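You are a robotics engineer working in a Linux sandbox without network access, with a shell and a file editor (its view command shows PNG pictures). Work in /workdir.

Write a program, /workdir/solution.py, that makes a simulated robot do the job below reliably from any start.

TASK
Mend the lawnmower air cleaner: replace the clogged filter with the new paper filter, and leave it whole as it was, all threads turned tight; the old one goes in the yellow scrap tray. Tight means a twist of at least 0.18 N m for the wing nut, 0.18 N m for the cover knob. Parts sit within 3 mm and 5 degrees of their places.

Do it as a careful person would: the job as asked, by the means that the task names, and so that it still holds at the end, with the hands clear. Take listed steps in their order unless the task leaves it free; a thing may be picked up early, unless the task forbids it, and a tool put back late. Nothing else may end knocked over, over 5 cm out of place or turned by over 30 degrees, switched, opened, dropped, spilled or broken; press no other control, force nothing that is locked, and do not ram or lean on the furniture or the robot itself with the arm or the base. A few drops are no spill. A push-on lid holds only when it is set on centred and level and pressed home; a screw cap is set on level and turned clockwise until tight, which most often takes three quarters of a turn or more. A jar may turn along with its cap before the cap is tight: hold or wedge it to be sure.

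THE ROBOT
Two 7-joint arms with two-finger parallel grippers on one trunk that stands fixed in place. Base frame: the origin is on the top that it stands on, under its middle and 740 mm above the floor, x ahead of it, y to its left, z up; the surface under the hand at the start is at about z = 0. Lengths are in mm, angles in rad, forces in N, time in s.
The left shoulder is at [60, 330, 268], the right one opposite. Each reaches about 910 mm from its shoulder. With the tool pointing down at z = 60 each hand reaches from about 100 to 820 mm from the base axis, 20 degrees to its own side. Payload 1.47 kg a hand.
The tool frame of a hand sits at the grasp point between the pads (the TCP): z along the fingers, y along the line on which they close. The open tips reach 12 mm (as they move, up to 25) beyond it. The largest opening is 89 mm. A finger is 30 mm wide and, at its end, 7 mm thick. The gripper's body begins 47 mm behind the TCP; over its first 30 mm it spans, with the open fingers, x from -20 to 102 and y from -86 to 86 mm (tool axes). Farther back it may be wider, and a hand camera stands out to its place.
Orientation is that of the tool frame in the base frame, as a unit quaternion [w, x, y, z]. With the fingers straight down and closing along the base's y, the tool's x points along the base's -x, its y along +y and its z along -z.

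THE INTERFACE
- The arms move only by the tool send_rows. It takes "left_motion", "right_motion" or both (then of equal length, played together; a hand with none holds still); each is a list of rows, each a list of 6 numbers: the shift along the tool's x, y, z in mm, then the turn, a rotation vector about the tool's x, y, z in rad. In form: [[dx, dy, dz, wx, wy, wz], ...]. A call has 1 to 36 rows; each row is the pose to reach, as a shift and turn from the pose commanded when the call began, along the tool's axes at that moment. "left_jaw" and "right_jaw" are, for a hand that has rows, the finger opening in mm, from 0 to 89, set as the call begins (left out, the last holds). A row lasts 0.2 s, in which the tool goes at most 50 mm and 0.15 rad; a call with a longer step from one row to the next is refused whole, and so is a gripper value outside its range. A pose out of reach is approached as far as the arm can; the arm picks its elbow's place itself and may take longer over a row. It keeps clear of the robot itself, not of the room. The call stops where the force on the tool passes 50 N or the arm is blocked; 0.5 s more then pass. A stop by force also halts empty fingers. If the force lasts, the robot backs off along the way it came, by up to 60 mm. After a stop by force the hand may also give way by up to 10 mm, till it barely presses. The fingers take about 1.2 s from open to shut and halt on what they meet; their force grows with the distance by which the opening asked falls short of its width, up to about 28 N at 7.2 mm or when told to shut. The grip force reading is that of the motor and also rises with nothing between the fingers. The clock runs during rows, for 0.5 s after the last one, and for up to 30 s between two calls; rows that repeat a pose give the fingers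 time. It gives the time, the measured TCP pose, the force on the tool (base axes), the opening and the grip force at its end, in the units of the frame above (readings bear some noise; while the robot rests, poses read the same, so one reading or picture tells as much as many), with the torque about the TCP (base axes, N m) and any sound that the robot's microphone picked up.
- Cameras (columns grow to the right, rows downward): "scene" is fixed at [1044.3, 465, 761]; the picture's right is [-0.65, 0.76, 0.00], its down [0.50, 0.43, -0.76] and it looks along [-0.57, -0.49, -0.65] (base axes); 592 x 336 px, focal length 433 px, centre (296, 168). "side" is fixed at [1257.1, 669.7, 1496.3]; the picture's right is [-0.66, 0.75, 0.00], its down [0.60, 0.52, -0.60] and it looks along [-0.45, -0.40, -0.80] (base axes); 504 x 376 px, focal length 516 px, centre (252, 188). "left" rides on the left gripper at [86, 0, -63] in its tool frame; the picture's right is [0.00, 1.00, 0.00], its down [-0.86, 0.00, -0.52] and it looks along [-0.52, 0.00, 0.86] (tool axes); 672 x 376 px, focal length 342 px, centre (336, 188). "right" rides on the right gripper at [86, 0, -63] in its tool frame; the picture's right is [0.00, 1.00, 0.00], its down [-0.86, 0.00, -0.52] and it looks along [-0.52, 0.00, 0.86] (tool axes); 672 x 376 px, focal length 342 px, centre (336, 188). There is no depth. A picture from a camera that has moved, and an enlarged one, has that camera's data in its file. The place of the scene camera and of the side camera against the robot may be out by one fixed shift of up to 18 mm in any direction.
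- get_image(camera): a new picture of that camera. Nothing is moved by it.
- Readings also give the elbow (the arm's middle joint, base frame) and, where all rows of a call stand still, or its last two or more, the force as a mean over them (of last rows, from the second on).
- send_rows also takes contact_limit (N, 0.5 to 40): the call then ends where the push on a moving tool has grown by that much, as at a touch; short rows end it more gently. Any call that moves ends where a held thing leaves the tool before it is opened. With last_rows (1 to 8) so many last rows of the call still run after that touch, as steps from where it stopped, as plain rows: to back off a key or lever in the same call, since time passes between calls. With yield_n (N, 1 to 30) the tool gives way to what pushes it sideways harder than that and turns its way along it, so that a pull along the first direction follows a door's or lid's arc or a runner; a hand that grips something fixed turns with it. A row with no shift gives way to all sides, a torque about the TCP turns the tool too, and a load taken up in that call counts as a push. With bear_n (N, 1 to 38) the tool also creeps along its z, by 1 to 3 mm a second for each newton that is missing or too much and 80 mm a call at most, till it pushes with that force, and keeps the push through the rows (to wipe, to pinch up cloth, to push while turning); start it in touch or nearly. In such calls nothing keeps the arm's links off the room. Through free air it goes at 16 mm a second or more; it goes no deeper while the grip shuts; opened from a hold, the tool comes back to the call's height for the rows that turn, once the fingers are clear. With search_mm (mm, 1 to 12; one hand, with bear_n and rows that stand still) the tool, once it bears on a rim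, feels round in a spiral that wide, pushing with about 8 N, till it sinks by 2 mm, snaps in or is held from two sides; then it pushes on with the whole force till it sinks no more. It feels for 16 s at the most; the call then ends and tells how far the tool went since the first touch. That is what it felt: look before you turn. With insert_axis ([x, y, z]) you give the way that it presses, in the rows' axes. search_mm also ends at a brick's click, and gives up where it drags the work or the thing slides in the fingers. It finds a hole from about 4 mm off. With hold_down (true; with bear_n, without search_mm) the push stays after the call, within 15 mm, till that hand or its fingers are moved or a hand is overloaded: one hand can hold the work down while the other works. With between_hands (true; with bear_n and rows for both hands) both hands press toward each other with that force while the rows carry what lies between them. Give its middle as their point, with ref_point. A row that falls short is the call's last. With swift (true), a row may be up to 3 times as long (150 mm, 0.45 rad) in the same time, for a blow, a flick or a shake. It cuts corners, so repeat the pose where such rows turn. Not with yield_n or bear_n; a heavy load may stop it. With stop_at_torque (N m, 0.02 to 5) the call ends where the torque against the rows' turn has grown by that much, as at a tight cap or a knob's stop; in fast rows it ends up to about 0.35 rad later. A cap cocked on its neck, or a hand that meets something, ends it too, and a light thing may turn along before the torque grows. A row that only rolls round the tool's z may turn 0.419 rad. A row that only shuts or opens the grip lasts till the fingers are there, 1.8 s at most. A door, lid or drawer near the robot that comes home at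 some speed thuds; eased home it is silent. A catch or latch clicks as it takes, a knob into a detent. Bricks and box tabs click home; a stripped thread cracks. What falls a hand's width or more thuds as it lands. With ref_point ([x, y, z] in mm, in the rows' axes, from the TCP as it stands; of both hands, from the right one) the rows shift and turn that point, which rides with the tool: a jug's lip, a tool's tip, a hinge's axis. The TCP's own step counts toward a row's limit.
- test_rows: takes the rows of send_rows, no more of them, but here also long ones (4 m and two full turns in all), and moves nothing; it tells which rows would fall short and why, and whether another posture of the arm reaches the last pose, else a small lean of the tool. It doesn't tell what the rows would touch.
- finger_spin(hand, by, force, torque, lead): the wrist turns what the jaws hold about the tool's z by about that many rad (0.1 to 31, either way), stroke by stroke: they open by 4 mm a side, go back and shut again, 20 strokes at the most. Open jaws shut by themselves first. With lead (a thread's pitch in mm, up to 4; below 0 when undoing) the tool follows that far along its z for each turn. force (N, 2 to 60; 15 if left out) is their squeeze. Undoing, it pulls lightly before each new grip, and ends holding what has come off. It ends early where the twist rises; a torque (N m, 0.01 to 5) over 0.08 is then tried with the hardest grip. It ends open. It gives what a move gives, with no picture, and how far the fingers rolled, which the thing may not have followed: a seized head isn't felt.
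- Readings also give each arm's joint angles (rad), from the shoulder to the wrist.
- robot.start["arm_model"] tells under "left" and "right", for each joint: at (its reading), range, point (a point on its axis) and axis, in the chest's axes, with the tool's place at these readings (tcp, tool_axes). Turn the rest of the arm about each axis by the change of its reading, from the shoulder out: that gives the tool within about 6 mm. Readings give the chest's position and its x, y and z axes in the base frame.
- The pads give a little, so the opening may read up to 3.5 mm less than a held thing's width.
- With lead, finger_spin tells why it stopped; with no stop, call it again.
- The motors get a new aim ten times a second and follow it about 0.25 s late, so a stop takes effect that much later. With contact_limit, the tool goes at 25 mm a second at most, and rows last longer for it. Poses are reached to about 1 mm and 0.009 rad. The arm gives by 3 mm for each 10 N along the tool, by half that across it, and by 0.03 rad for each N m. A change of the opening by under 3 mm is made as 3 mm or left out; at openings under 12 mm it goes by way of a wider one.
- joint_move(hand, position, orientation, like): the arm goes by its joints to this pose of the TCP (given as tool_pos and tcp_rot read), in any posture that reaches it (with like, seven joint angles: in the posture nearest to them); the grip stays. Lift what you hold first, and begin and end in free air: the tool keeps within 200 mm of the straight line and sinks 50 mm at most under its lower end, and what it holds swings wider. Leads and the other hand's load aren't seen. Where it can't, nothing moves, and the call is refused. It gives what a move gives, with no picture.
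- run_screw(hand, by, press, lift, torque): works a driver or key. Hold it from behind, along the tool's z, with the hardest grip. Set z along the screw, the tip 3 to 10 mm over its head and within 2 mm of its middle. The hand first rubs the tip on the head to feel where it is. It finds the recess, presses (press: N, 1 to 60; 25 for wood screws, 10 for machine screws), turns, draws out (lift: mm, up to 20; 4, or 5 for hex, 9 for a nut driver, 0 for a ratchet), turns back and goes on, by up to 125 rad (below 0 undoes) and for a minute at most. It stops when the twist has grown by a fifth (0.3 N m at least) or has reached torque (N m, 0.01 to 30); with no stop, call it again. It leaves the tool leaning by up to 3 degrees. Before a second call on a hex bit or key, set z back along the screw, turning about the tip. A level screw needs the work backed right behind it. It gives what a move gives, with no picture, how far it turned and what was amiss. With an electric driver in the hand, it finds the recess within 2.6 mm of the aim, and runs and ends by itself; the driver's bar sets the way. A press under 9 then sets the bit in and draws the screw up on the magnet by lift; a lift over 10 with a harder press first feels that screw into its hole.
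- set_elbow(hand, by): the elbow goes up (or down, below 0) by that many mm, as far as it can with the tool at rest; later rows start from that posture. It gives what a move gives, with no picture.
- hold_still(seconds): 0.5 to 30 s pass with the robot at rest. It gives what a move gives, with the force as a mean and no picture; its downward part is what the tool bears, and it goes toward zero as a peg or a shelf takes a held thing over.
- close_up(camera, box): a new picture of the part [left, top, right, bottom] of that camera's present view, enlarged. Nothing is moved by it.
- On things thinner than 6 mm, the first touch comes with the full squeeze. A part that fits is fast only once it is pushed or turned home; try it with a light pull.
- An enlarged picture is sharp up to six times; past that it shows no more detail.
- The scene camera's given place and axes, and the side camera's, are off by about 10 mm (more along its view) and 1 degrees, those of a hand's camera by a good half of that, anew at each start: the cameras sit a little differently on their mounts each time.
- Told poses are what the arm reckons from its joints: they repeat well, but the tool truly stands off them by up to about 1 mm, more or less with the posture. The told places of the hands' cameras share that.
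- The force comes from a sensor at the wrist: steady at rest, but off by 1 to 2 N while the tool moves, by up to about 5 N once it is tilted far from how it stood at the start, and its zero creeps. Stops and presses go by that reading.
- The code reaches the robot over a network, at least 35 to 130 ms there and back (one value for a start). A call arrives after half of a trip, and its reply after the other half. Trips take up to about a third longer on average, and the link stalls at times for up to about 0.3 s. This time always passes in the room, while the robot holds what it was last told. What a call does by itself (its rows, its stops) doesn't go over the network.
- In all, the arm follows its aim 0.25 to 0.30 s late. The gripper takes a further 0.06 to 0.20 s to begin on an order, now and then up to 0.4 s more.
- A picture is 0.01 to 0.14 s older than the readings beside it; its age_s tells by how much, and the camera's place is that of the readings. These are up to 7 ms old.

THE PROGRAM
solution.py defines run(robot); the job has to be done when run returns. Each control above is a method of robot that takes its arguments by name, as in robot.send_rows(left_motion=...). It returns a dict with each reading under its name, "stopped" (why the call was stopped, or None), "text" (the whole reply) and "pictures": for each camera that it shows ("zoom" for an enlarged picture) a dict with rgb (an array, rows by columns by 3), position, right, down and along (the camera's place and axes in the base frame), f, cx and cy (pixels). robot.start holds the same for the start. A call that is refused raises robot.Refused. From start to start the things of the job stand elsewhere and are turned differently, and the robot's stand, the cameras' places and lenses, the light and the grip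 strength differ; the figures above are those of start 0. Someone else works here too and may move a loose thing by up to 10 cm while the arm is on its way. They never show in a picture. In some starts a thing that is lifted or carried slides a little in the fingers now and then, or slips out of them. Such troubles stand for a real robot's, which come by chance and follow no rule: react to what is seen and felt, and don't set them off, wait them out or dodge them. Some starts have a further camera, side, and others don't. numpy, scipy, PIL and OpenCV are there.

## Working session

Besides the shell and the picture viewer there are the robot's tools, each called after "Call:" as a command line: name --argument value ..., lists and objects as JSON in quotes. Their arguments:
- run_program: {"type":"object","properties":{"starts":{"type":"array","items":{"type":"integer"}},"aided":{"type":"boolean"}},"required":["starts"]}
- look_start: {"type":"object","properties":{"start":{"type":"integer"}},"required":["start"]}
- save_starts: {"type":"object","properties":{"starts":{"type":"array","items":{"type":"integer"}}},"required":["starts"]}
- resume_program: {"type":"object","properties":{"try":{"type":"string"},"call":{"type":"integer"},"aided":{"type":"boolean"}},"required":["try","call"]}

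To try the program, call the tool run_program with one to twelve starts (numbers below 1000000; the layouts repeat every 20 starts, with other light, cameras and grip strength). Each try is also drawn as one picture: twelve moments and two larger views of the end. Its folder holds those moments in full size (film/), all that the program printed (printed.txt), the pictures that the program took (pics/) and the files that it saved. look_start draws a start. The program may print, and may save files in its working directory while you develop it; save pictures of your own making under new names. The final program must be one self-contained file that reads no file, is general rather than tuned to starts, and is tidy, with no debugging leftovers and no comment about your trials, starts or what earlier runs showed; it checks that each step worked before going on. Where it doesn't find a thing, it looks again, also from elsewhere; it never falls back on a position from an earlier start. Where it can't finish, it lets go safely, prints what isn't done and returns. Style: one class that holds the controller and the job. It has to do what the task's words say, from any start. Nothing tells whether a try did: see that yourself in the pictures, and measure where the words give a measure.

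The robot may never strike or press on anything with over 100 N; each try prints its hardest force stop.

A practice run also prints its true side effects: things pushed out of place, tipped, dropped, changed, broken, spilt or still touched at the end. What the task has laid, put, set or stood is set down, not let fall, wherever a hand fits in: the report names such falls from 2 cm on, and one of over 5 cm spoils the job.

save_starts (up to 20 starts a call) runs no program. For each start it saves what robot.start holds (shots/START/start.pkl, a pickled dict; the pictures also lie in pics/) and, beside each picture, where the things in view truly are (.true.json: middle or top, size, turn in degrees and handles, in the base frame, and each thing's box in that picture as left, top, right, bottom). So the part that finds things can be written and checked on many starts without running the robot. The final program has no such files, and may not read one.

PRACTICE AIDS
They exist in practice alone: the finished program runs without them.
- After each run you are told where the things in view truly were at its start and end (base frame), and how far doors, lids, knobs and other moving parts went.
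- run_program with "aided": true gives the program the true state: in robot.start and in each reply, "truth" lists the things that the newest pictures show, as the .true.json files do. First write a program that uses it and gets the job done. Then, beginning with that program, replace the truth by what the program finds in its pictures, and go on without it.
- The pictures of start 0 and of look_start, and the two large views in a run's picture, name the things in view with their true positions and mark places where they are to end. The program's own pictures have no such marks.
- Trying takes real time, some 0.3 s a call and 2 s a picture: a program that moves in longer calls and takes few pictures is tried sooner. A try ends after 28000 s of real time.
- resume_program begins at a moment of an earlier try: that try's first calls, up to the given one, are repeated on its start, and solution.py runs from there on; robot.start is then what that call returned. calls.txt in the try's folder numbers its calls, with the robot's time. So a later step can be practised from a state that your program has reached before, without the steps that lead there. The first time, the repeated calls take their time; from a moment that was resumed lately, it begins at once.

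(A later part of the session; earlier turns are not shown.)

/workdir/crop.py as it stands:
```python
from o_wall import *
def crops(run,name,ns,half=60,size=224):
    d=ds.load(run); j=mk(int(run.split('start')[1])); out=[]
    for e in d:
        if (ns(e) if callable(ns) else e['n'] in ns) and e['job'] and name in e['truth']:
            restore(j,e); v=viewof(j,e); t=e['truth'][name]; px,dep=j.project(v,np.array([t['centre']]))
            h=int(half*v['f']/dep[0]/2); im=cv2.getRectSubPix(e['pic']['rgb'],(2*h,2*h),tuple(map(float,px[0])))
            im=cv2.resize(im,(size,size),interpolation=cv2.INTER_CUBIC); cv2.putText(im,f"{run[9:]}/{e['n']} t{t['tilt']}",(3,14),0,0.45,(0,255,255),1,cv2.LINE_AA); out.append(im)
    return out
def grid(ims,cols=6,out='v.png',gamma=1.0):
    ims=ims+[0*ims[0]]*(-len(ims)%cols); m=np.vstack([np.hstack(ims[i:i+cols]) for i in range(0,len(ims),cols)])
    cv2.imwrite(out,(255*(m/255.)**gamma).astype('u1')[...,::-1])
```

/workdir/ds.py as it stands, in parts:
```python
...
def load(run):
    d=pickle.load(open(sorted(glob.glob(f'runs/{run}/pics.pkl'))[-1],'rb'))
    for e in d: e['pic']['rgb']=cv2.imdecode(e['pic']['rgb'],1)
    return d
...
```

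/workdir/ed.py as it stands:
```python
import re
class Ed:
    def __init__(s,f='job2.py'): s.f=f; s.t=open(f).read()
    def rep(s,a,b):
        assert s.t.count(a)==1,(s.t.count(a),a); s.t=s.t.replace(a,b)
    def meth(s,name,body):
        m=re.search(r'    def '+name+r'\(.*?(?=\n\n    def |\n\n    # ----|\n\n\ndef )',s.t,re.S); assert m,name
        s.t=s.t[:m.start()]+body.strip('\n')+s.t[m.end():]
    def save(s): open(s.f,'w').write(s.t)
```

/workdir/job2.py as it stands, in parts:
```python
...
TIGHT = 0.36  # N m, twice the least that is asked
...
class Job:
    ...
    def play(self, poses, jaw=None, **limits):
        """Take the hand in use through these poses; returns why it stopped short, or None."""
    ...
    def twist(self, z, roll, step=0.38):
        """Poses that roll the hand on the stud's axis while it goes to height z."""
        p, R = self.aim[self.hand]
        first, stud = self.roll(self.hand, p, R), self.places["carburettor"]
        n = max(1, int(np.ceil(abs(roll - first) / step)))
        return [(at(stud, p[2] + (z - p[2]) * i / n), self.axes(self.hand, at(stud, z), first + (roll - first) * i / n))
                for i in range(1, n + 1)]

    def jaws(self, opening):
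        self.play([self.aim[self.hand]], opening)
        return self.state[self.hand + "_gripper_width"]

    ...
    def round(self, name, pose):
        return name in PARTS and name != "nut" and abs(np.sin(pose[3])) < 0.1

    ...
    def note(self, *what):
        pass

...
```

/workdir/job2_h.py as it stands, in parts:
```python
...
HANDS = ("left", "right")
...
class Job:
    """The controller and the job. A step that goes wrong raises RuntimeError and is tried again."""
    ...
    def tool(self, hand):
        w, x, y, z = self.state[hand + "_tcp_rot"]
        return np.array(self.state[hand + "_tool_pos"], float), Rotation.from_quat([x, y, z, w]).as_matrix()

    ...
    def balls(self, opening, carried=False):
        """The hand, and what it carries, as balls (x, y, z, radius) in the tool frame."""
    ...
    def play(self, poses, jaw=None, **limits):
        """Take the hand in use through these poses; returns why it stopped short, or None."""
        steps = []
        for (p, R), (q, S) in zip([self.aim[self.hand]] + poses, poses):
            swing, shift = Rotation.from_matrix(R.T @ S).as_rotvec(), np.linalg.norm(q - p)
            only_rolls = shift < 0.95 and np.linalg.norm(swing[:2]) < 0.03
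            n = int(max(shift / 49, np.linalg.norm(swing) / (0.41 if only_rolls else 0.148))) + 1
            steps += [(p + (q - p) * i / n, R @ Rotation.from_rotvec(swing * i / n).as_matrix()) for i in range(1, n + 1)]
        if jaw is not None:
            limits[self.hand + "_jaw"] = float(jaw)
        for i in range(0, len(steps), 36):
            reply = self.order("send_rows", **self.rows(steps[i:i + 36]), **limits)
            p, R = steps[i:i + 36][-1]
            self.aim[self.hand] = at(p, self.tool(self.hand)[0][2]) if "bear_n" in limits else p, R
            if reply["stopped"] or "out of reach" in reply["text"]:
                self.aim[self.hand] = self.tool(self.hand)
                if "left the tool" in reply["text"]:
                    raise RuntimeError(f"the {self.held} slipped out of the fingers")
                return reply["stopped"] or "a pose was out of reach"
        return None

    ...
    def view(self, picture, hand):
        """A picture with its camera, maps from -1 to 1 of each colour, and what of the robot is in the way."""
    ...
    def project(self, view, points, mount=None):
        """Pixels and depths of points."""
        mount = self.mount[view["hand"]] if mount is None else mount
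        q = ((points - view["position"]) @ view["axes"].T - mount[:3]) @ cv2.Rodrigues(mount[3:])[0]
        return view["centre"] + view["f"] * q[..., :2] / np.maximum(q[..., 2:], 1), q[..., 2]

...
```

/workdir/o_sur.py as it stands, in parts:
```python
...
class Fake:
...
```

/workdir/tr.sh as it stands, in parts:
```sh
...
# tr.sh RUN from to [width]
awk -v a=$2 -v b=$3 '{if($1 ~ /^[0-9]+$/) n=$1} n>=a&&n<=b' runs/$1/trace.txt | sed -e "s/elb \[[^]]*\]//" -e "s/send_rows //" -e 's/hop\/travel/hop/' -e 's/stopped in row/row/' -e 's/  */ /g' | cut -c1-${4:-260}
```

```bash
cd /workdir; cat > o_tq.py <<'EOF'
import glob,re,sys
for r in sorted(sum([glob.glob(f'runs/{a}*') for a in sys.argv[1:]],[])):
    L=open(r+'/trace.txt').read().split('\n')
    for i,l in enumerate(L):
        if 'NOTE tight' in l:
            k=i-1
            while 'screw/jaws' not in L[k]: k-=1
            seq=[]
            for m in L[k:i+2]:
                t=re.search(r'Tz (\S+) w (\S+) (\w+)',m); y=re.search(r'yaw (\S+)',m)
                if t: seq.append(f"{t[1]}@{y and y[1][:-2]}"+('*' if 'torque' in m else '')); name=t[3]
            print(r[5:],name,' '.join(seq))
EOF
python o_tq.py 033 032 025
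```

```text
032_start119 nut 0.03@172 -0.16@-4* 0.03@-4 -0.01@-4 -0.02@-4 -0.05@-4 0.24@-4 0.31@-6 0.43@-9 0.0@-9
032_start119 knob 0.02@-97 0.04@123* 0.22@120 0.26@118 0.31@115 0.38@113 0.0@112
033_start105 nut 0.02@111 -0.17@-37* 0.21@-38 0.21@-41 0.31@-43 0.42@-46 0.0@-46
033_start105 knob 0.0@-172 -0.06@57* 0.1@54 0.11@51 0.13@49 0.22@46 0.11@43 0.26@40 0.37@38 0.0@37
033_start120 nut -0.01@122 -0.23@-40* -0.02@-40 0.03@-40 0.38@-41 0.44@-44 0.0@-44
033_start120 knob 0.01@165 -0.08@30* -0.01@27 0.1@24 0.26@21 0.31@19 0.09@16 0.4@13 0.0@13
033_start121 nut 0.01@-134 -0.18@69* 0.25@68 0.32@65 0.38@63 0.0@63
033_start121 knob -0.01@-95 -0.03@125* 0.03@122 0.21@120 0.25@117 0.25@115 0.17@115 0.17@115 0.3@113 0.38@111 0.0@111
033_start123 nut 0.01@126 -0.02@-4* 0.0@-4 -0.02@-4 -0.03@-4 0.04@-5 0.06@-7 0.08@-10 0.1@-13 0.12@-15 0.2@-18 0.22@-21 0.22@-23 0.23@-26 0.27@-28 0.47@-31 0.01@-31
033_start123 knob 0.0@-123 -0.1@104* 0.13@101 0.02@99 0.09@96 0.24@93 0.28@91 0.24@88 0.39@86 0.0@86
033_start124 nut -0.01@3 -0.06@-142* 0.2@-142 0.2@-142 0.17@-142 0.17@-142 0.14@-142 0.14@-142 0.09@-142 0.1@-142 0.06@-142 0.06@-142 0.01@-142 0.0@-142 -0.04@-142 0.16@-142 0.22@-145 0.39@-147 0.0@-147
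033_start124 knob 0.01@-140 0.01@84* 0.12@82 -0.03@79 0.16@76 0.25@73 0.22@71 0.38@68 0.48@66 0.02@66
033_start126 nut 0.02@46 -0.12@-107* 0.23@-108 0.21@-109 0.23@-109 0.21@-110 0.19@-110 0.16@-110 0.13@-110 0.12@-110 0.11@-110 0.1@-110 0.07@-110 0.02@-110 0.03@-110 -0.04@-110 0.29@-110 0.03@-110
033_start126 knob 0.02@168 -0.06@35* 0.03@33 0.15@30 0.22@27 0.27@24 0.3@22 0.36@19 0.43@16 0.04@16
033_start127 nut 0.01@-145 -0.16@66* 0.19@65 0.27@63 0.25@60 0.32@57 0.28@55 0.49@52 0.0@52
033_start127 knob -0.02@-97 -0.2@122* 0.25@120 0.3@117 0.34@114 0.23@112 0.47@109 0.01@109
033_start129 nut -0.03@8 -0.13@-148* 0.25@-149 0.0@-149
033_start129 knob 0.0@-111 -0.12@113* 0.15@112 0.02@111 0.12@108 0.07@105 0.31@103 0.23@100 0.28@98 0.31@95 0.51@93 0.0@93
033_start130 nut 0.01@-165 0.03@62* 0.03@61 0.02@61 -0.01@61 0.03@60 0.06@57 0.05@54 0.14@52 0.17@49 0.21@46 0.26@44 0.35@41 0.21@38 0.28@36 0.33@33 0.37@30 0.01@30
033_start130 knob 0.01@-89 -0.09@138* -0.01@136 0.15@134 0.03@132 0.26@129 0.32@127 0.35@124 0.31@122 0.43@120 0.0@120
033_start133 nut 0.01@-142 -0.06@45* 0.01@45 -0.01@45 -0.01@45 0.38@45 -0.01@45
033_start133 knob 0.02@-109 -0.17@106* 0.17@105 0.23@102 0.39@99 -0.01@99
```

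```bash
cd /workdir && cat > p13.py <<'EOF'
from ed import Ed
e=Ed()
e.rep('''        unloaded = self.state[hand + "_ft_torque"][2]
        self.play(self.twist(self.aim[hand][0][2], end, 0.3), bear_n=4)''','''        self.play(self.twist(self.aim[hand][0][2], end, 0.3), bear_n=4)''')
e.rep('''self.twist(z, start), part["opening"])
            if abs(self.jaws(0) - part["width"]) > 3:''','''self.twist(z, start), part["opening"])
            unloaded, torques = self.state[hand + "_ft_torque"][2], [0, 0]
            if abs(self.jaws(0) - part["width"]) > 3:''')
e.rep('''                if self.state[hand + "_ft_torque"][2] - unloaded > TIGHT:
                    return self.note("tight", self.state[hand + "_ft_torque"][2])''','''                torques.append(self.state[hand + "_ft_torque"][2] - unloaded)
                if np.mean(torques[-3:]) > TIGHT:  # single readings chatter
                    return self.note("tight", np.round(torques[-3:], 2))''')
e.rep("TIGHT = 0.36  # N m, twice the least that is asked","TIGHT = 0.32  # N m, well over the least that is asked")
e.save()
EOF
python p13.py && sed -n '/def screw/,/def recover/p' job2.py && cat job2.py dbg2.py har.py > solution.py
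```

```text
    def screw(self):
        """Start the held part on its thread, run it down stroke by stroke and tighten it."""
        part, hand = PARTS[self.held], self.hand
        winged = self.held == "nut"
        end, home = PI / 2 if winged else 2.2, part["seat"] + CLEAR + FINGER
        self.play(self.twist(self.aim[hand][0][2], end, 0.3), bear_n=4)
        if not self.slide(self.aim[hand][0] + 9 * UP, 5, 2):
            raise RuntimeError(f"the {self.stack.pop()} did not catch its thread")
        z = home + 5.5 * part["pitch"]
        for _ in range(30):
            roll = self.roll(hand, *self.aim[hand])
            start = roll - PI * np.floor((roll + 2.4) / PI) if winged else -end
            self.play([self.aim[hand]] * 3 + self.twist(z, start), part["opening"])
            unloaded, torques = self.state[hand + "_ft_torque"][2], [0, 0]
            if abs(self.jaws(0) - part["width"]) > 3:
                raise RuntimeError(f"the grip missed the {self.held}")
            z = max(z - part["pitch"] * (end - start) / (2 * PI), home)
            if not self.play(self.twist(z, end, 0.3), stop_at_torque=0.13):
                continue
            if z > home + 1.5 * part["pitch"]:
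                raise RuntimeError(f"the {self.held} binds before it is down")
            while self.roll(hand, *self.aim[hand]) < 2.6:
                if self.play(self.twist(z, self.roll(hand, *self.aim[hand]) + 0.05)):
                    break
                torques.append(self.state[hand + "_ft_torque"][2] - unloaded)
                if np.mean(torques[-3:]) > TIGHT:  # single readings chatter
                    return self.note("tight", np.round(torques[-3:], 2))
        raise RuntimeError(f"the {self.held} does not get tight")

    def recover(self):
```

Call:
run_program --starts '[9,4,7,12,1,10]' --aided true

```text
start 9: the program ran to its end; ended at 1405 s after 801 calls; force stops 0; side effects: none; picture: runs/034_start9/film.png
truly, at the start (base frame, mm): mower carburettor middle [248.0, -37.0, 84.0], turned -100.0 degrees; paper filter middle [359.0, -242.0, 26.0], turned 120.0 degrees; air filter cover middle [248.0, -37.0, 113.0], turned -100.0 degrees; cover knob middle [248.0, -37.0, 163.0], turned -100.0 degrees; yellow scrap tray top [358.0, 170.0, 4.0], turned -90.0 degrees; leaflet middle [555.0, -86.0, 133.0], turned -92.0 degrees; yellow scrap tray middle [358.0, 170.0, 18.0], turned -90.0 degrees
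truly, at the end (base frame, mm): mower carburettor middle [248.0, -37.0, 84.0], turned -100.0 degrees; paper filter middle [359.0, -242.0, 26.0], turned 120.0 degrees; air filter cover middle [390.0, -10.0, 41.0], turned 84.0 degrees; wing nut middle [240.0, 120.0, 7.0], turned 29.0 degrees; cover knob middle [380.0, -110.0, 10.0], turned 74.0 degrees; clogged filter middle [248.0, -37.0, 104.0], turned -100.0 degrees; yellow scrap tray top [358.0, 170.0, 4.0], turned -90.0 degrees; yellow scrap tray middle [358.0, 170.0, 18.0], turned -90.0 degrees; pliers middle [48.0, 150.0, 8.0], turned -92.0 degrees; leaflet middle [555.0, -86.0, 133.0], turned -92.0 degrees
knob:  at call 174 toss/fetch Trouble: the knob could not be taken properly.
  at call 296 toss/fetch Trouble: the knob could not be taken properly.
 180 180 90 0 => tilt 0 [-0.  0.] call 397
cover: 0 => tilt 0 [ 0. -0.] call 451
cover: 0 => tilt 0 [-1.  0.] call 490
nut: 0 => tilt 0 [1. 0.] call 583
nut: 82(!est 180 d142 call 616) 0 => tilt 0 [ 0. -0.] call 646
nut:  at call 771 toss/fetch Trouble: the nut could not be taken properly.
CRASH 801 KeyError('cap') [('pick', 1030), ('slide', 381), ('play', 271), ('order', 1371)]
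main left calls 801 sim 1404.5 cpu 98

start 4: the program ran to its end; ended at 1364 s after 639 calls; force stops 0; side effects: none; picture: runs/034_start4/film.png
truly, at the start (base frame, mm): mower carburettor middle [213.0, -43.0, 84.0], turned -93.0 degrees; paper filter middle [316.0, -229.0, 26.0], turned -40.0 degrees; air filter cover middle [213.0, -43.0, 113.0], turned -93.0 degrees; cover knob middle [213.0, -43.0, 163.0], turned -93.0 degrees; yellow scrap tray top [358.0, 170.0, 4.0], turned -90.0 degrees; leaflet middle [560.0, 113.0, 133.0], turned -93.0 degrees; yellow scrap tray middle [358.0, 170.0, 18.0], turned -90.0 degrees
truly, at the end (base frame, mm): mower carburettor middle [213.0, -43.0, 84.0], turned -93.0 degrees; paper filter middle [316.0, -229.0, 26.0], turned -40.0 degrees; air filter cover middle [370.0, 10.0, 41.0], turned -35.0 degrees; wing nut middle [57.0, 4.0, 7.0], turned 131.0 degrees; cover knob middle [244.0, 110.0, 10.0], turned -102.0 degrees; clogged filter middle [213.0, -43.0, 104.0], turned -95.0 degrees; yellow scrap tray top [331.0, 164.0, 4.0], turned -82.0 degrees; pliers middle [48.0, 150.0, 8.0], turned -92.0 degrees; yellow scrap tray middle [331.0, 164.0, 18.0], turned -82.0 degrees
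knob:  at call 173 toss/fetch Trouble: the knob could not be taken properly.
 154(!est 90 d2 call 201)  at call 205 erect/fetch/pick Trouble: the fingers touched something on the way to the knob.
 155(!est 90 d2 call 218) 180 0 => tilt 0 [-1. -0.] call 269
cover: 0 => tilt 0 [-1. -0.] call 322
cover: 92  at call 357 erect/fetch/pick Trouble: the fingers touched something on the way to the cover.
 90  at call 372 erect/fetch/pick Trouble: the fingers touched something on the way to the cover.
 90 0 => tilt 0 [-1. -0.] call 422
nut: 0(!est -90 d316 call 528) 0  at call 598 erect/fetch/pick Trouble: no way of reaching the nut was found.
  at call 604 erect/fetch/pick/slide Trouble: a pose was out of reach.
  at call 609 erect/fetch/pick Trouble: no way of reaching the nut was found.
 0  at call 627 erect/fetch/pick/slide Trouble: a pose was out of reach.
  at call 633 erect/fetch/pick Trouble: no way of reaching the nut was found.
  at call 639 erect/fetch/pick/slide Trouble: a pose was out of reach.
CRASH 639 RuntimeError('a pose was out of reach') [('run', 1407), ('run', 1400), ('attempt', 1353), ('attempt', 1266)]
main left calls 639 sim 1363.6 cpu 189

start 7: the program ran to its end; ended at 1188 s after 783 calls; force stops 0; side effects: none; picture: runs/034_start7/film.png
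truly, at the start (base frame, mm): mower carburettor middle [332.0, -43.0, 84.0], turned -97.0 degrees; paper filter middle [400.0, -203.0, 26.0], turned -2.0 degrees; air filter cover middle [332.0, -43.0, 113.0], turned -97.0 degrees; cover knob middle [332.0, -43.0, 163.0], turned -97.0 degrees; yellow scrap tray top [458.0, 270.0, 4.0], turned -90.0 degrees
truly, at the end (base frame, mm): mower carburettor middle [332.0, -43.0, 84.0], turned -97.0 degrees; paper filter middle [400.0, -203.0, 26.0], turned -2.0 degrees; air filter cover middle [332.0, -43.0, 113.0], turned -97.0 degrees; cover knob middle [190.0, 20.0, 10.0], turned 75.0 degrees; yellow scrap tray top [458.0, 270.0, 4.0], turned -90.0 degrees; pliers middle [148.0, 250.0, 8.0], turned -92.0 degrees; yellow scrap tray middle [458.0, 270.0, 18.0], turned -90.0 degrees; leaflet middle [634.0, 69.0, 133.0], turned -91.0 degrees
knob:  at call 173 toss/fetch Trouble: the knob could not be taken properly.
  at call 295 toss/fetch Trouble: the knob could not be taken properly.
  at call 417 toss/fetch Trouble: the knob could not be taken properly.
  at call 539 toss/fetch Trouble: the knob could not be taken properly.
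  at call 661 toss/fetch Trouble: the knob could not be taken properly.
  at call 783 toss/fetch Trouble: the knob could not be taken properly.
CRASH 783 RuntimeError('the knob could not be taken properly') [('run', 1407), ('run', 1400), ('attempt', 1353), ('attempt', 1266)]
main left calls 783 sim 1188.2 cpu 55

start 12: the program ran to its end; ended at 1419 s after 801 calls; force stops 0; side effects: ac nut is still touched; picture: runs/034_start12/film.png
truly, at the start (base frame, mm): mower carburettor middle [228.0, 14.0, 84.0], turned -164.0 degrees; paper filter middle [248.0, -196.0, 26.0], turned -171.0 degrees; air filter cover middle [228.0, 14.0, 113.0], turned -164.0 degrees; cover knob middle [228.0, 14.0, 163.0], turned -164.0 degrees; yellow scrap tray top [515.0, 150.0, 4.0], turned -135.0 degrees; leaflet middle [627.0, -33.0, 133.0], turned -130.0 degrees
truly, at the end (base frame, mm): mower carburettor middle [228.0, 14.0, 84.0], turned -164.0 degrees; paper filter middle [248.0, -196.0, 26.0], turned -171.0 degrees; air filter cover middle [311.0, 201.0, 41.0], turned 163.0 degrees; wing nut middle [228.0, 14.0, 138.0], turned 135.0 degrees; cover knob middle [321.0, -120.0, 10.0], turned -152.0 degrees; clogged filter middle [228.0, 14.0, 104.0], turned -164.0 degrees; yellow scrap tray top [519.0, 151.0, 4.0], turned -136.0 degrees; yellow scrap tray middle [519.0, 151.0, 18.0], turned -136.0 degrees; pliers middle [282.0, 355.0, 8.0], turned -137.0 degrees; leaflet middle [627.0, -33.0, 133.0], turned -130.0 degrees
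knob: 180 90 0 => tilt 0 [1. 1.] call 175
cover:  at call 415 erect/fetch/examine/examine Trouble: the cover is nowhere to be seen.
  at call 622 erect/fetch/examine/examine Trouble: the cover is nowhere to be seen.
  at call 628 erect/fetch/examine/examine/use/stow/hop/travel Trouble: a pose was out of reach.
 11(!est 0 d7 call 708) => tilt 0 [1. 0.] call 728
cover: 0 => tilt 0 [-1.  1.] call 781
CRASH 801 KeyError('cap') [('fetch', 1188), ('unscrew', 1102), ('play', 271), ('order', 1371)]
main right calls 801 sim 1418.9 cpu 177

start 1: the program ran to its end; ended at 1500 s after 801 calls; force stops 0; side effects: none; picture: runs/034_start1/film.png
truly, at the start (base frame, mm): mower carburettor middle [357.0, 60.0, 84.0], turned -88.0 degrees; paper filter middle [386.0, -177.0, 26.0], turned -145.0 degrees; air filter cover middle [357.0, 60.0, 113.0], turned -88.0 degrees; cover knob middle [357.0, 60.0, 163.0], turned -88.0 degrees; yellow scrap tray top [458.0, 270.0, 4.0], turned -90.0 degrees
truly, at the end (base frame, mm): mower carburettor middle [357.0, 60.0, 84.0], turned -88.0 degrees; paper filter middle [335.0, -252.0, 26.0], turned -146.0 degrees; air filter cover middle [199.0, -71.0, 41.0], turned -109.0 degrees; wing nut middle [515.0, 58.0, 6.0], turned 148.0 degrees; cover knob middle [163.0, 71.0, 10.0], turned 16.0 degrees; clogged filter middle [357.0, 60.0, 104.0], turned -88.0 degrees; yellow scrap tray top [458.0, 270.0, 4.0], turned -90.0 degrees; leaflet middle [698.0, 137.0, 133.0], turned -87.0 degrees; yellow scrap tray middle [458.0, 270.0, 18.0], turned -90.0 degrees; pliers middle [148.0, 250.0, 8.0], turned -92.0 degrees
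knob: 180 180 90 0 => tilt 0 [1. 1.] call 206
cover: 0 => tilt 0 [-0.  0.] call 260
cover: 90 0 => tilt 0 [-2.  0.] call 321
nut:  at call 498 toss/fetch Trouble: the nut could not be taken properly.
 131 131 131 131 131 131 131 131 131 131  at call 728 erect/fetch Trouble: the nut could not be taken properly.
 131 131 131CRASH 801 KeyError('cap') [('hop', 355), ('travel', 316), ('play', 271), ('order', 1371)]
main left calls 801 sim 1499.9 cpu 147

start 10: the program ran to its end; ended at 1205 s after 801 calls; force stops 0; side effects: none; picture: runs/034_start10/film.png
truly, at the start (base frame, mm): mower carburettor middle [182.0, -15.0, 84.0], turned -77.0 degrees; paper filter middle [349.0, -254.0, 26.0], turned -169.0 degrees; air filter cover middle [182.0, -15.0, 113.0], turned -77.0 degrees; cover knob middle [182.0, -15.0, 163.0], turned -77.0 degrees; yellow scrap tray top [358.0, 170.0, 4.0], turned -90.0 degrees; leaflet middle [563.0, 83.0, 133.0], turned -87.0 degrees; yellow scrap tray middle [358.0, 170.0, 18.0], turned -90.0 degrees
truly, at the end (base frame, mm): mower carburettor middle [182.0, -15.0, 84.0], turned -77.0 degrees; paper filter middle [349.0, -254.0, 26.0], turned -169.0 degrees; air filter cover middle [182.0, -15.0, 113.0], turned -77.0 degrees; cover knob middle [340.0, -11.0, 10.0], turned 120.0 degrees; yellow scrap tray top [358.0, 170.0, 4.0], turned -90.0 degrees; yellow scrap tray middle [358.0, 170.0, 18.0], turned -90.0 degrees; leaflet middle [563.0, 83.0, 133.0], turned -87.0 degrees; pliers middle [48.0, 150.0, 8.0], turned -92.0 degrees
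knob:  at call 173 toss/fetch Trouble: the knob could not be taken properly.
  at call 295 toss/fetch Trouble: the knob could not be taken properly.
 0  at call 425 toss/fetch Trouble: the knob could not be taken properly.
 0  at call 555 toss/fetch Trouble: the knob could not be taken properly.
 0  at call 676 toss/fetch Trouble: the knob could not be taken properly.
 0 0CRASH 801 KeyError('cap') [('set_down', 1075), ('locate', 745), ('look', 449), ('order', 1371)]
main left calls 801 sim 1205.2 cpu 63
```

```bash
cd /workdir; n=$(grep -n "STEP erect ('nut'" runs/034_start1/trace.txt | head -1 | cut -d: -f1); sed -n "$n,+75p" runs/034_start1/trace.txt | grep -v test_rows | sed -e "s/elb \[[^]]*\]//" -e "s/send_rows //" -e 's/hop\/travel/hop/' -e 's/stopped in row/row/' -e 's/  */ /g' | cut -c1-230
```

```text
STEP erect ('nut',)
515 get_image fetch/examine/examine/look taken
516 971.8 l view_carburettor/look_at_stud/hop [343.9 60.6 227.9] lean 0.0 q [0. 1.1 0.8] F [-0.8, -0.8, 1.2] Tz 0.0 w 80.1 None 
517 get_image on_stud/view_carburettor/look_at_stud/look taken
 NOTE carburettor 0.61 0.38 d[-0.5 1.3] h272/-88.0 tip0.0 z0 | 0.61 0.38 d[-0.5 1.3] h272/-88.0 tip0.0 z0
518 975.4 l view_carburettor/look_at_stud/hop [355.7 72.9 227.5] lean 0.0 q [-0. 1.1 -0.8] F [-0.7, -1.4, 1.1] Tz 0.0 w 80.1 None 
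519 get_image on_stud/view_carburettor/look_at_stud/look taken
 NOTE carburettor 0.58 0.36 d[-0.5 0.9] h272/-88.0 tip0.0 z0 | 0.57 0.37 d[-0.5 0.9] h272/-88.0 tip0.0 z0
 NOTE nut -1.00 0.15 d[-127.5 -2.7] h99/125.0 tip0.0 z130
 NOTE nut 0.39 0.24 d[-331.2 9.3] h165/125.0 tip-1.6 z0 | 0.39 0.25 d[-331.2 9.4] h165/125.0 tip-1.6 z0 | 0.37 0.23 d[-332. 6.9] h359/125.0 tip1.6 z0 | 0.36 0.25 d[-315.3 3.4] h137/125.0 tip0.0 z0
 NOTE nut 0.53 0.29 d[-2.7 2.6] h35/125.0 tip0.0 z0 | 0.42 0.26 d[-1.7 -2.4] h29/125.0 tip3.1 z0 | 0.42 0.31 d[0.4 0.2] h34/125.0 tip2.3 z0 | 0.40 0.22 d[-4.8 -0. ] h57/125.0 tip-1.6 z0
 NOTE nut 0.37 0.09 d[-182.1 -86. ] h182/125.0 tip0.0 z10 | 0.36 0.08 d[-174.8 -87.1] h169/125.0 tip-1.6 z10 | 0.36 0.11 d[-183.9 -82.9] h362/125.0 tip2.3 z10 | 0.36 0.07 d[-175.9 -90.8] h293/125.0 tip1.6 z10
 NOTE nut 0.16 0.13 d[-130.2 -306.5] h34/125.0 tip0.0 z0 | 0.14 0.13 d[-121.8 -304.5] h161/125.0 tip-1.6 z0 | 0.14 0.12 d[-121.4 -305.1] h154/125.0 tip-1.6 z0 | 0.14 0.14 d[-125.9 -317. ] h147/125.0 tip2.3 z0
 NOTE nut -0.02 0.19 d[-95.5 -60.8] h148/125.0 tip0.0 z10 | -0.03 0.10 d[-95.1 -57.3] h169/125.0 tip-1.6 z10 | -0.03 0.12 d[-96.6 -59.5] h317/125.0 tip1.6 z10 | -0.04 0.13 d[-97.3 -55.4] h136/125.0 tip2.3 z10
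521 984.0 l examine/look_around/hop [500.2 61.1 119.4] lean 0.0 q [0.1 0.8 0.2] F [-0.7, -1.1, 1.1] Tz 0.0 w 88.9 None 
522 get_image examine/examine/look_around/look taken
524 988.6 l examine/look_around/hop [463.9 56.7 119.5] lean 0.0 q [-0. 0.8 -2. ] F [-0.6, -1.1, 1.2] Tz -0.01 w 88.9 None 
525 get_image examine/examine/look_around/look taken
527 995.9 l examine/look_around/hop [481. 86.1 120.1] lean 0.0 q [0.1 0.8 2. ] F [-0.8, -1.2, 0.7] Tz -0.01 w 88.9 None 
528 get_image examine/examine/look_around/look taken
 NOTE nut 0.37 0.20 d[-1.6 0.6] h36/125.0 tip0.0 z0 | 0.32 0.30 d[0.1 2.3] h36/125.0 tip2.3 z0 | 0.27 0.19 d[2.2 2.9] h217/125.0 tip-1.6 z0 | 0.26 0.21 d[-3.4 -0.8] h19/125.0 tip3.1 z0 | 0.26 0.18 d[2.5 2.5] h33/125.0 tip1.6 z0 | 
530 1003.5 l fetch/pick/hop [485. 66.8 70.3] lean 0.0 q [0.1 0.7 1.1] F [-0.3, -1.3, 1.7] Tz -0.01 w 53.9 None 
531 1004.3 l erect/fetch/pick/travel [484.8 66.5 70.2] lean 0.0 q [0.1 0.7 1.1] F [-0.7, -1.2, 1.4] Tz 0.0 w 53.9 None 
532 1008.1 l erect/fetch/pick/slide [484.7 66.6 25.4] lean 0.0 q [0.1 0.6 1.1] F [-0.9, -1.1, 1.2] Tz -0.01 w 53.9 None 
533 1009.5 l fetch/pick/shut/jaws [484.6 66.7 25.4] lean 0.0 q [0.1 0.6 1.1] F [-1.1, -0.9, 1.4] Tz 0.0 w 33.9 None 
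534 1010.5 l fetch/pick/lift/slide [485.4 66.7 35.1] lean 0.0 q [0.1 0.6 1.1] F [-1.1, -1.0, 1.0] Tz 0.0 w 33.9 nut in-hand [-2. 1. 19.] tilt 130 yaw 126.0 
536 1013.8 l fetch/set_down/hop [502.7 36.4 47.6] lean 0.96 q [-0.6 1.2 2.3] F [-0.4, -1.0, 0.7] Tz 0.02 w 33.9 nut in-hand [-2. -0. 19.] tilt 76 yaw 150.0 
537 1017.7 l erect/fetch/set_down/slide [502.6 37. 26.4] lean 0.96 q [-0.6 1.1 2.3] F [-0.7, -0.8, 1.1] Tz 0.0 w 33.9 nut in-hand [-2. 0. 19.] tilt 76 yaw 150.0 row 16 (left hand): the force on the tool changed by as much as was a
538 1018.6 l erect/fetch/set_down/jaws [502.6 37. 26.3] lean 0.96 q [-0.6 1.1 2.3] F [-0.5, -0.8, 0.5] Tz 0.0 w 47.9 nut in-hand [-4. 0. 30.] tilt 131 yaw 150.0 
539 1020.3 l erect/fetch/set_down/travel [471.7 -16. 72.8] lean 0.96 q [-0.5 1.3 2.3] F [0.0, -0.7, 0.0] Tz 0.03 w 47.9 None 
542 1023.7 l examine/look_around/hop [527.6 59.7 119.9] lean 0.0 q [0.1 0.9 1. ] F [-1.1, -1.1, 0.4] Tz 0.0 w 88.5 None 
543 get_image examine/examine/look_around/look taken
545 1029.4 l examine/look_around/hop [492.9 40.8 120.4] lean 0.0 q [-0.1 0.9 -2. ] F [-0.9, -1.0, 1.1] Tz 0.0 w 88.5 None 
546 get_image examine/examine/look_around/look taken
548 1032.8 l examine/look_around/hop [519.8 32.9 120.2] lean 0.0 q [ 0. 0.9 -0.5] F [-1.2, -0.9, 1.0] Tz -0.01 w 88.5 None 
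549 get_image examine/examine/look_around/look taken
 NOTE nut 0.46 0.21 d[-1.7 -1.9] h71/150.0 tip0.0 z0 | 0.40 0.28 d[-0.6 1.1] h60/150.0 tip2.3 z0 | 0.38 0.20 d[-1.6 1.3] h59/150.0 tip3.1 z0 | 0.35 0.17 d[0. 1.5] h47/150.0 tip1.6 z0 | 0.35 0.17 d[0.1 1.2] h46/150.0 tip1.6 z0 | 0.
551 1042.3 l fetch/pick/hop [514.2 58. 70.1] lean 0.0 q [0.2 0.8 1.5] F [-0.7, -1.1, 1.4] Tz -0.01 w 54.2 None 
552 1043.1 l erect/fetch/pick/travel [513.3 57.7 69.9] lean 0.0 q [0.2 0.8 1.5] F [-0.6, -1.1, 1.2] Tz -0.01 w 54.2 None 
553 1046.7 l erect/fetch/pick/slide [514. 57.7 25. ] lean 0.0 q [0.2 0.7 1.4] F [-1.2, -1.4, 1.1] Tz 0.0 w 54.2 None 
554 1048.7 l fetch/pick/shut/jaws [513.9 57.7 25.1] lean 0.0 q [0.2 0.7 1.4] F [-1.1, -1.3, 1.3] Tz -0.01 w 33.9 None 
555 1049.7 l fetch/pick/lift/slide [513.4 58.1 35. ] lean 0.0 q [0.2 0.7 1.4] F [-0.6, -1.1, 0.6] Tz -0.01 w 33.9 nut in-hand [-1. 0. 19.] tilt 131 yaw 150.0 
557 1052.8 l fetch/set_down/hop [502.6 37. 46.5] lean 0.95 q [-0.5 1.1 2.2] F [-0.3, -1.0, 0.2] Tz 0.01 w 33.9 nut in-hand [-1. -0. 19.] tilt 76 yaw 150.0 
558 1056.6 l erect/fetch/set_down/slide [502.5 36.7 26.6] lean 0.95 q [-0.5 1.1 2.2] F [-0.6, -0.6, 1.1] Tz -0.01 w 33.9 nut in-hand [-1. 0. 18.] tilt 76 yaw 150.0 row 16 (left hand): the force on the tool changed by as much as wa
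559 1057.8 l erect/fetch/set_down/jaws [502.5 36.7 26.5] lean 0.95 q [-0.5 1.1 2.2] F [-0.7, -0.7, 0.6] Tz -0.03 w 47.9 nut in-hand [-2. -0. 33.] tilt 131 yaw 151.0 
560 1059.4 l erect/fetch/set_down/travel [471.9 -16. 73.3] lean 0.95 q [-0.4 1.3 2.2] F [-0.6, -0.9, 0.9] Tz -0.01 w 47.9 None 
563 1062.9 l examine/look_around/hop [526.6 59.8 119.9] lean 0.01 q [0.2 0.9 0.9] F [-1.1, -1.1, 1.3] Tz -0.01 w 88.9 None 
564 get_image examine/examine/look_around/look taken
566 1068.7 l examine/look_around/hop [493. 40.2 120.2] lean 0.0 q [-0. 0.9 -2. ] F [-0.7, -1.1, 1.2] Tz 0.0 w 88.9 None 
567 get_image examine/examine/look_around/look taken
569 1072.0 l examine/look_around/hop [519.5 33.5 119.9] lean 0.0 q [ 0. 0.9 -0.5] F [-0.9, -0.6, 1.2] Tz -0.01 w 88.9 None 
570 get_image examine/examine/look_around/look taken
 NOTE nut 0.47 0.23 d[-1.5 -2.4] h70/151.0 tip0.0 z0 | 0.41 0.29 d[-0. 0.5] h58/151.0 tip2.3 z0 | 0.38 0.22 d[-2.8 -2.4] h76/151.0 tip3.1 z0 | 0.36 0.19 d[0.7 0.5] h49/151.0 tip1.6 z0 | 0.35 0.18 d[-0.1 -3.9] h84/151.0 tip-1.6 z0 
572 1082.1 l fetch/pick/hop [514.9 60. 69.8] lean 0.0 q [0.2 0.8 1.4] F [-1.1, -1.2, 1.4] Tz -0.01 w 53.9 None 
573 1082.9 l erect/fetch/pick/travel [515. 60.2 70.3] lean 0.0 q [0.2 0.8 1.4] F [-0.5, -1.2, 1.2] Tz 0.0 w 53.9 None 
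574 1086.7 l erect/fetch/pick/slide [515.8 60.8 25.4] lean 0.0 q [0.3 0.7 1.3] F [-0.6, -0.9, 1.2] Tz 0.0 w 53.9 None 
575 1088.1 l fetch/pick/shut/jaws [515.8 60.7 25.4] lean 0.0 q [0.3 0.7 1.3] F [-0.7, -1.0, 1.4] Tz 0.0 w 33.9 None 
576 1089.1 l fetch/pick/lift/slide [515.8 60.4 35.3] lean 0.0 q [0.3 0.7 1.4] F [-1.1, -1.2, 1.0] Tz -0.01 w 33.9 nut in-hand [-2. 1. 19.] tilt 131 yaw 150.0 
578 1092.5 l fetch/set_down/hop [503.1 37.4 47.1] lean 0.95 q [-0.4 1.1 2.2] F [-0.4, -0.4, 0.5] Tz -0.02 w 33.9 nut in-hand [-2. -0. 19.] tilt 76 yaw 151.0 
```

```bash
cd /workdir && ls runs/034_start1/film | head -20; cat > o_t.py <<'EOF'
from crop import *
ims=[]
for n in (1,4,7,9):
    st=pickle.load(open(f'shots/{n}/start.pkl','rb')); j=Job(Fake(st))
    for cam in ('scene','side'):
        if cam not in st['pictures']: continue
        v=j.view(st['pictures'][cam],'left')
        for h in HANDS:
            p,R=j.tool(h); px,dep=j.project(v,(p-110*R[:,2])[None]); u,w=px[0]
            if not(40<u<v['rgb'].shape[1]-40 and 30<w<v['rgb'].shape[0]-30): continue
            half=int(190*v['f']/dep[0]); z=400/(2*half)
            im=cv2.resize(cv2.getRectSubPix(st['pictures'][cam]['rgb'],(2*half,2*half),(float(u),float(w))),(400,400),interpolation=cv2.INTER_CUBIC)
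            for b in j.balls(89)[:6]:
                q,dd=j.project(v,(p+R@b[:3])[None]); cv2.circle(im,tuple(map(int,(q[0]-px[0])*z+200)),int(b[3]*v['f']/dd[0]*z),(0,255,0) if b[0]<0 else (0,160,255),1)
            ims.append(im)
print(len(ims)); grid(ims[:6],3)
EOF
python o_t.py
```

```text
00_0s.png
01_57s.png
02_113s.png
03_166s.png
04_246s.png
05_349s.png
06_543s.png
07_749s.png
08_928s.png
09_1088s.png
10_1344s.png
11_1500s.png
4
```

View /workdir/v.png

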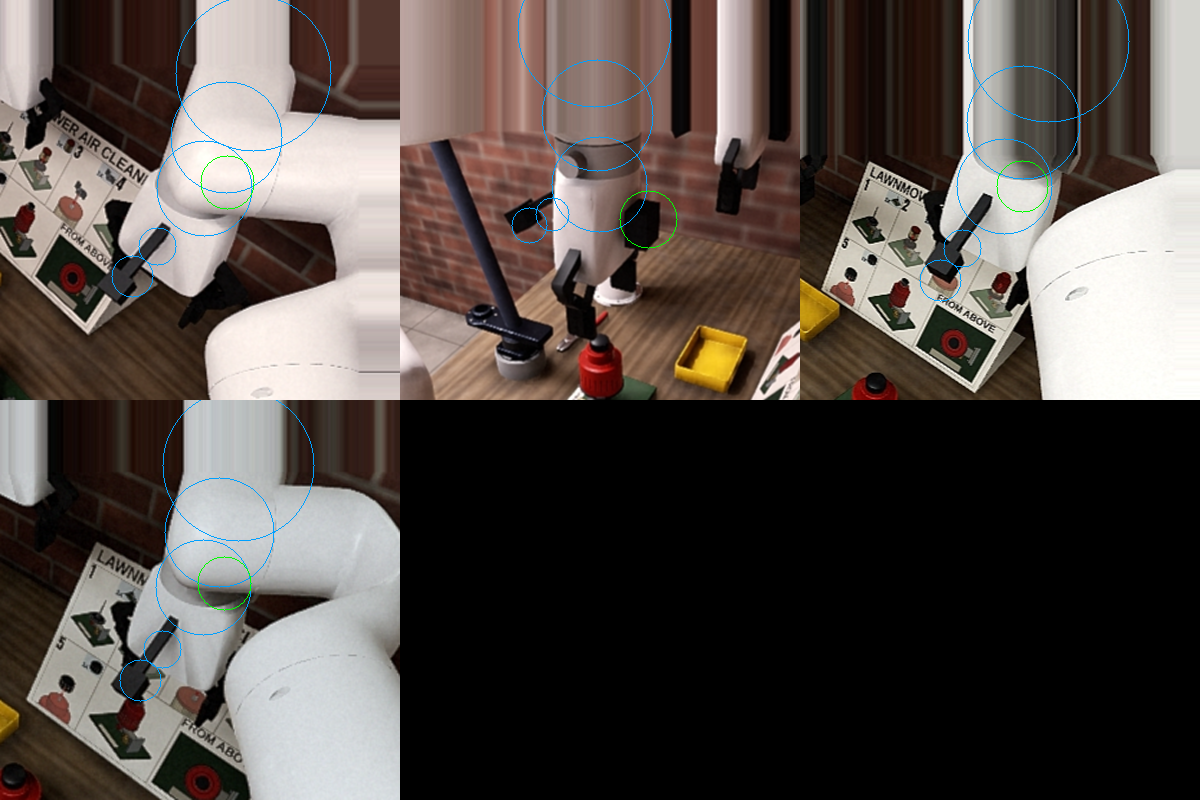

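```bash
cd /workdir && grep -l "pickle.load\|open(" x*.py c*.py e*.py base_exp.py 2>/dev/null; sed -n 1,30p x4.py | cut -c1-200; sed -n '526,530p' runs/034_start1/calls.txt | cut -c1-160; head -3 runs/034_start1/calls.txt | cut -c1-200
```

```text
ed.py

import re
def run(robot):
    j=Job(robot)
    for idle in HANDS:
        work=HANDS[idle=='left']; side=np.sign(j.shoulder[idle][1])
        j.hand=work; p=np.array([330,-side*100,400.]); j.travel([p],j.axes(work,p,0),89)
        for az,r,z in ((0.8,470,400),(0.8,580,250),(1.2,340,400),(1.57,380,400),(1.57,420,150),(2.2,470,400),(2.2,580,250),(2.8,470,400),(2.8,580,250),(1.57,350,400),(0.3,400,400)):
            j.hand=idle; p=at(j.shoulder[idle]+r*turn(side*az)[:,0],z)
            try:
                j.travel([p],j.axes(idle,p,0),89); j.order('set_elbow',hand=idle,by=150)
            except Exception as e: print(e)
            j.hand=work; out=[]
            for th in (0.1,0.6,1.15):
                for zz in (180,290):
                  o=[]
                  for roll in (-2.2,0,2.2):
                    rs=np.arange(340,120,-10); ps=[at(j.shoulder[idle]+q*turn(-side*th)[:,0],zz) for q in rs]
                    t=robot.test_rows(**j.rows([(q,j.axes(work,q,roll)) for q in ps]))['text']
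                    m=re.search(r'row (\d+): the arm would meet the other',t)
                    o.append(str(rs[int(m.group(1))-1]) if m else ('ok' if 'every' in t else '?'))
                    if o[-1]=='?' and az==0.8 and r==470: print(th,zz,roll,t[:300])
                  out.append('/'.join(o))
            print(idle,az,r,z,np.round(j.state[idle+'_elbow']),' '.join(out))
526 988.7 s test_rows
527 995.9 s send_rows
528 996.0 s get_image
529 1000.5 s test_rows
530 1003.5 s send_rows
1 7.9 s send_rows
2 15.7 s send_rows
3 15.8 s get_image
```

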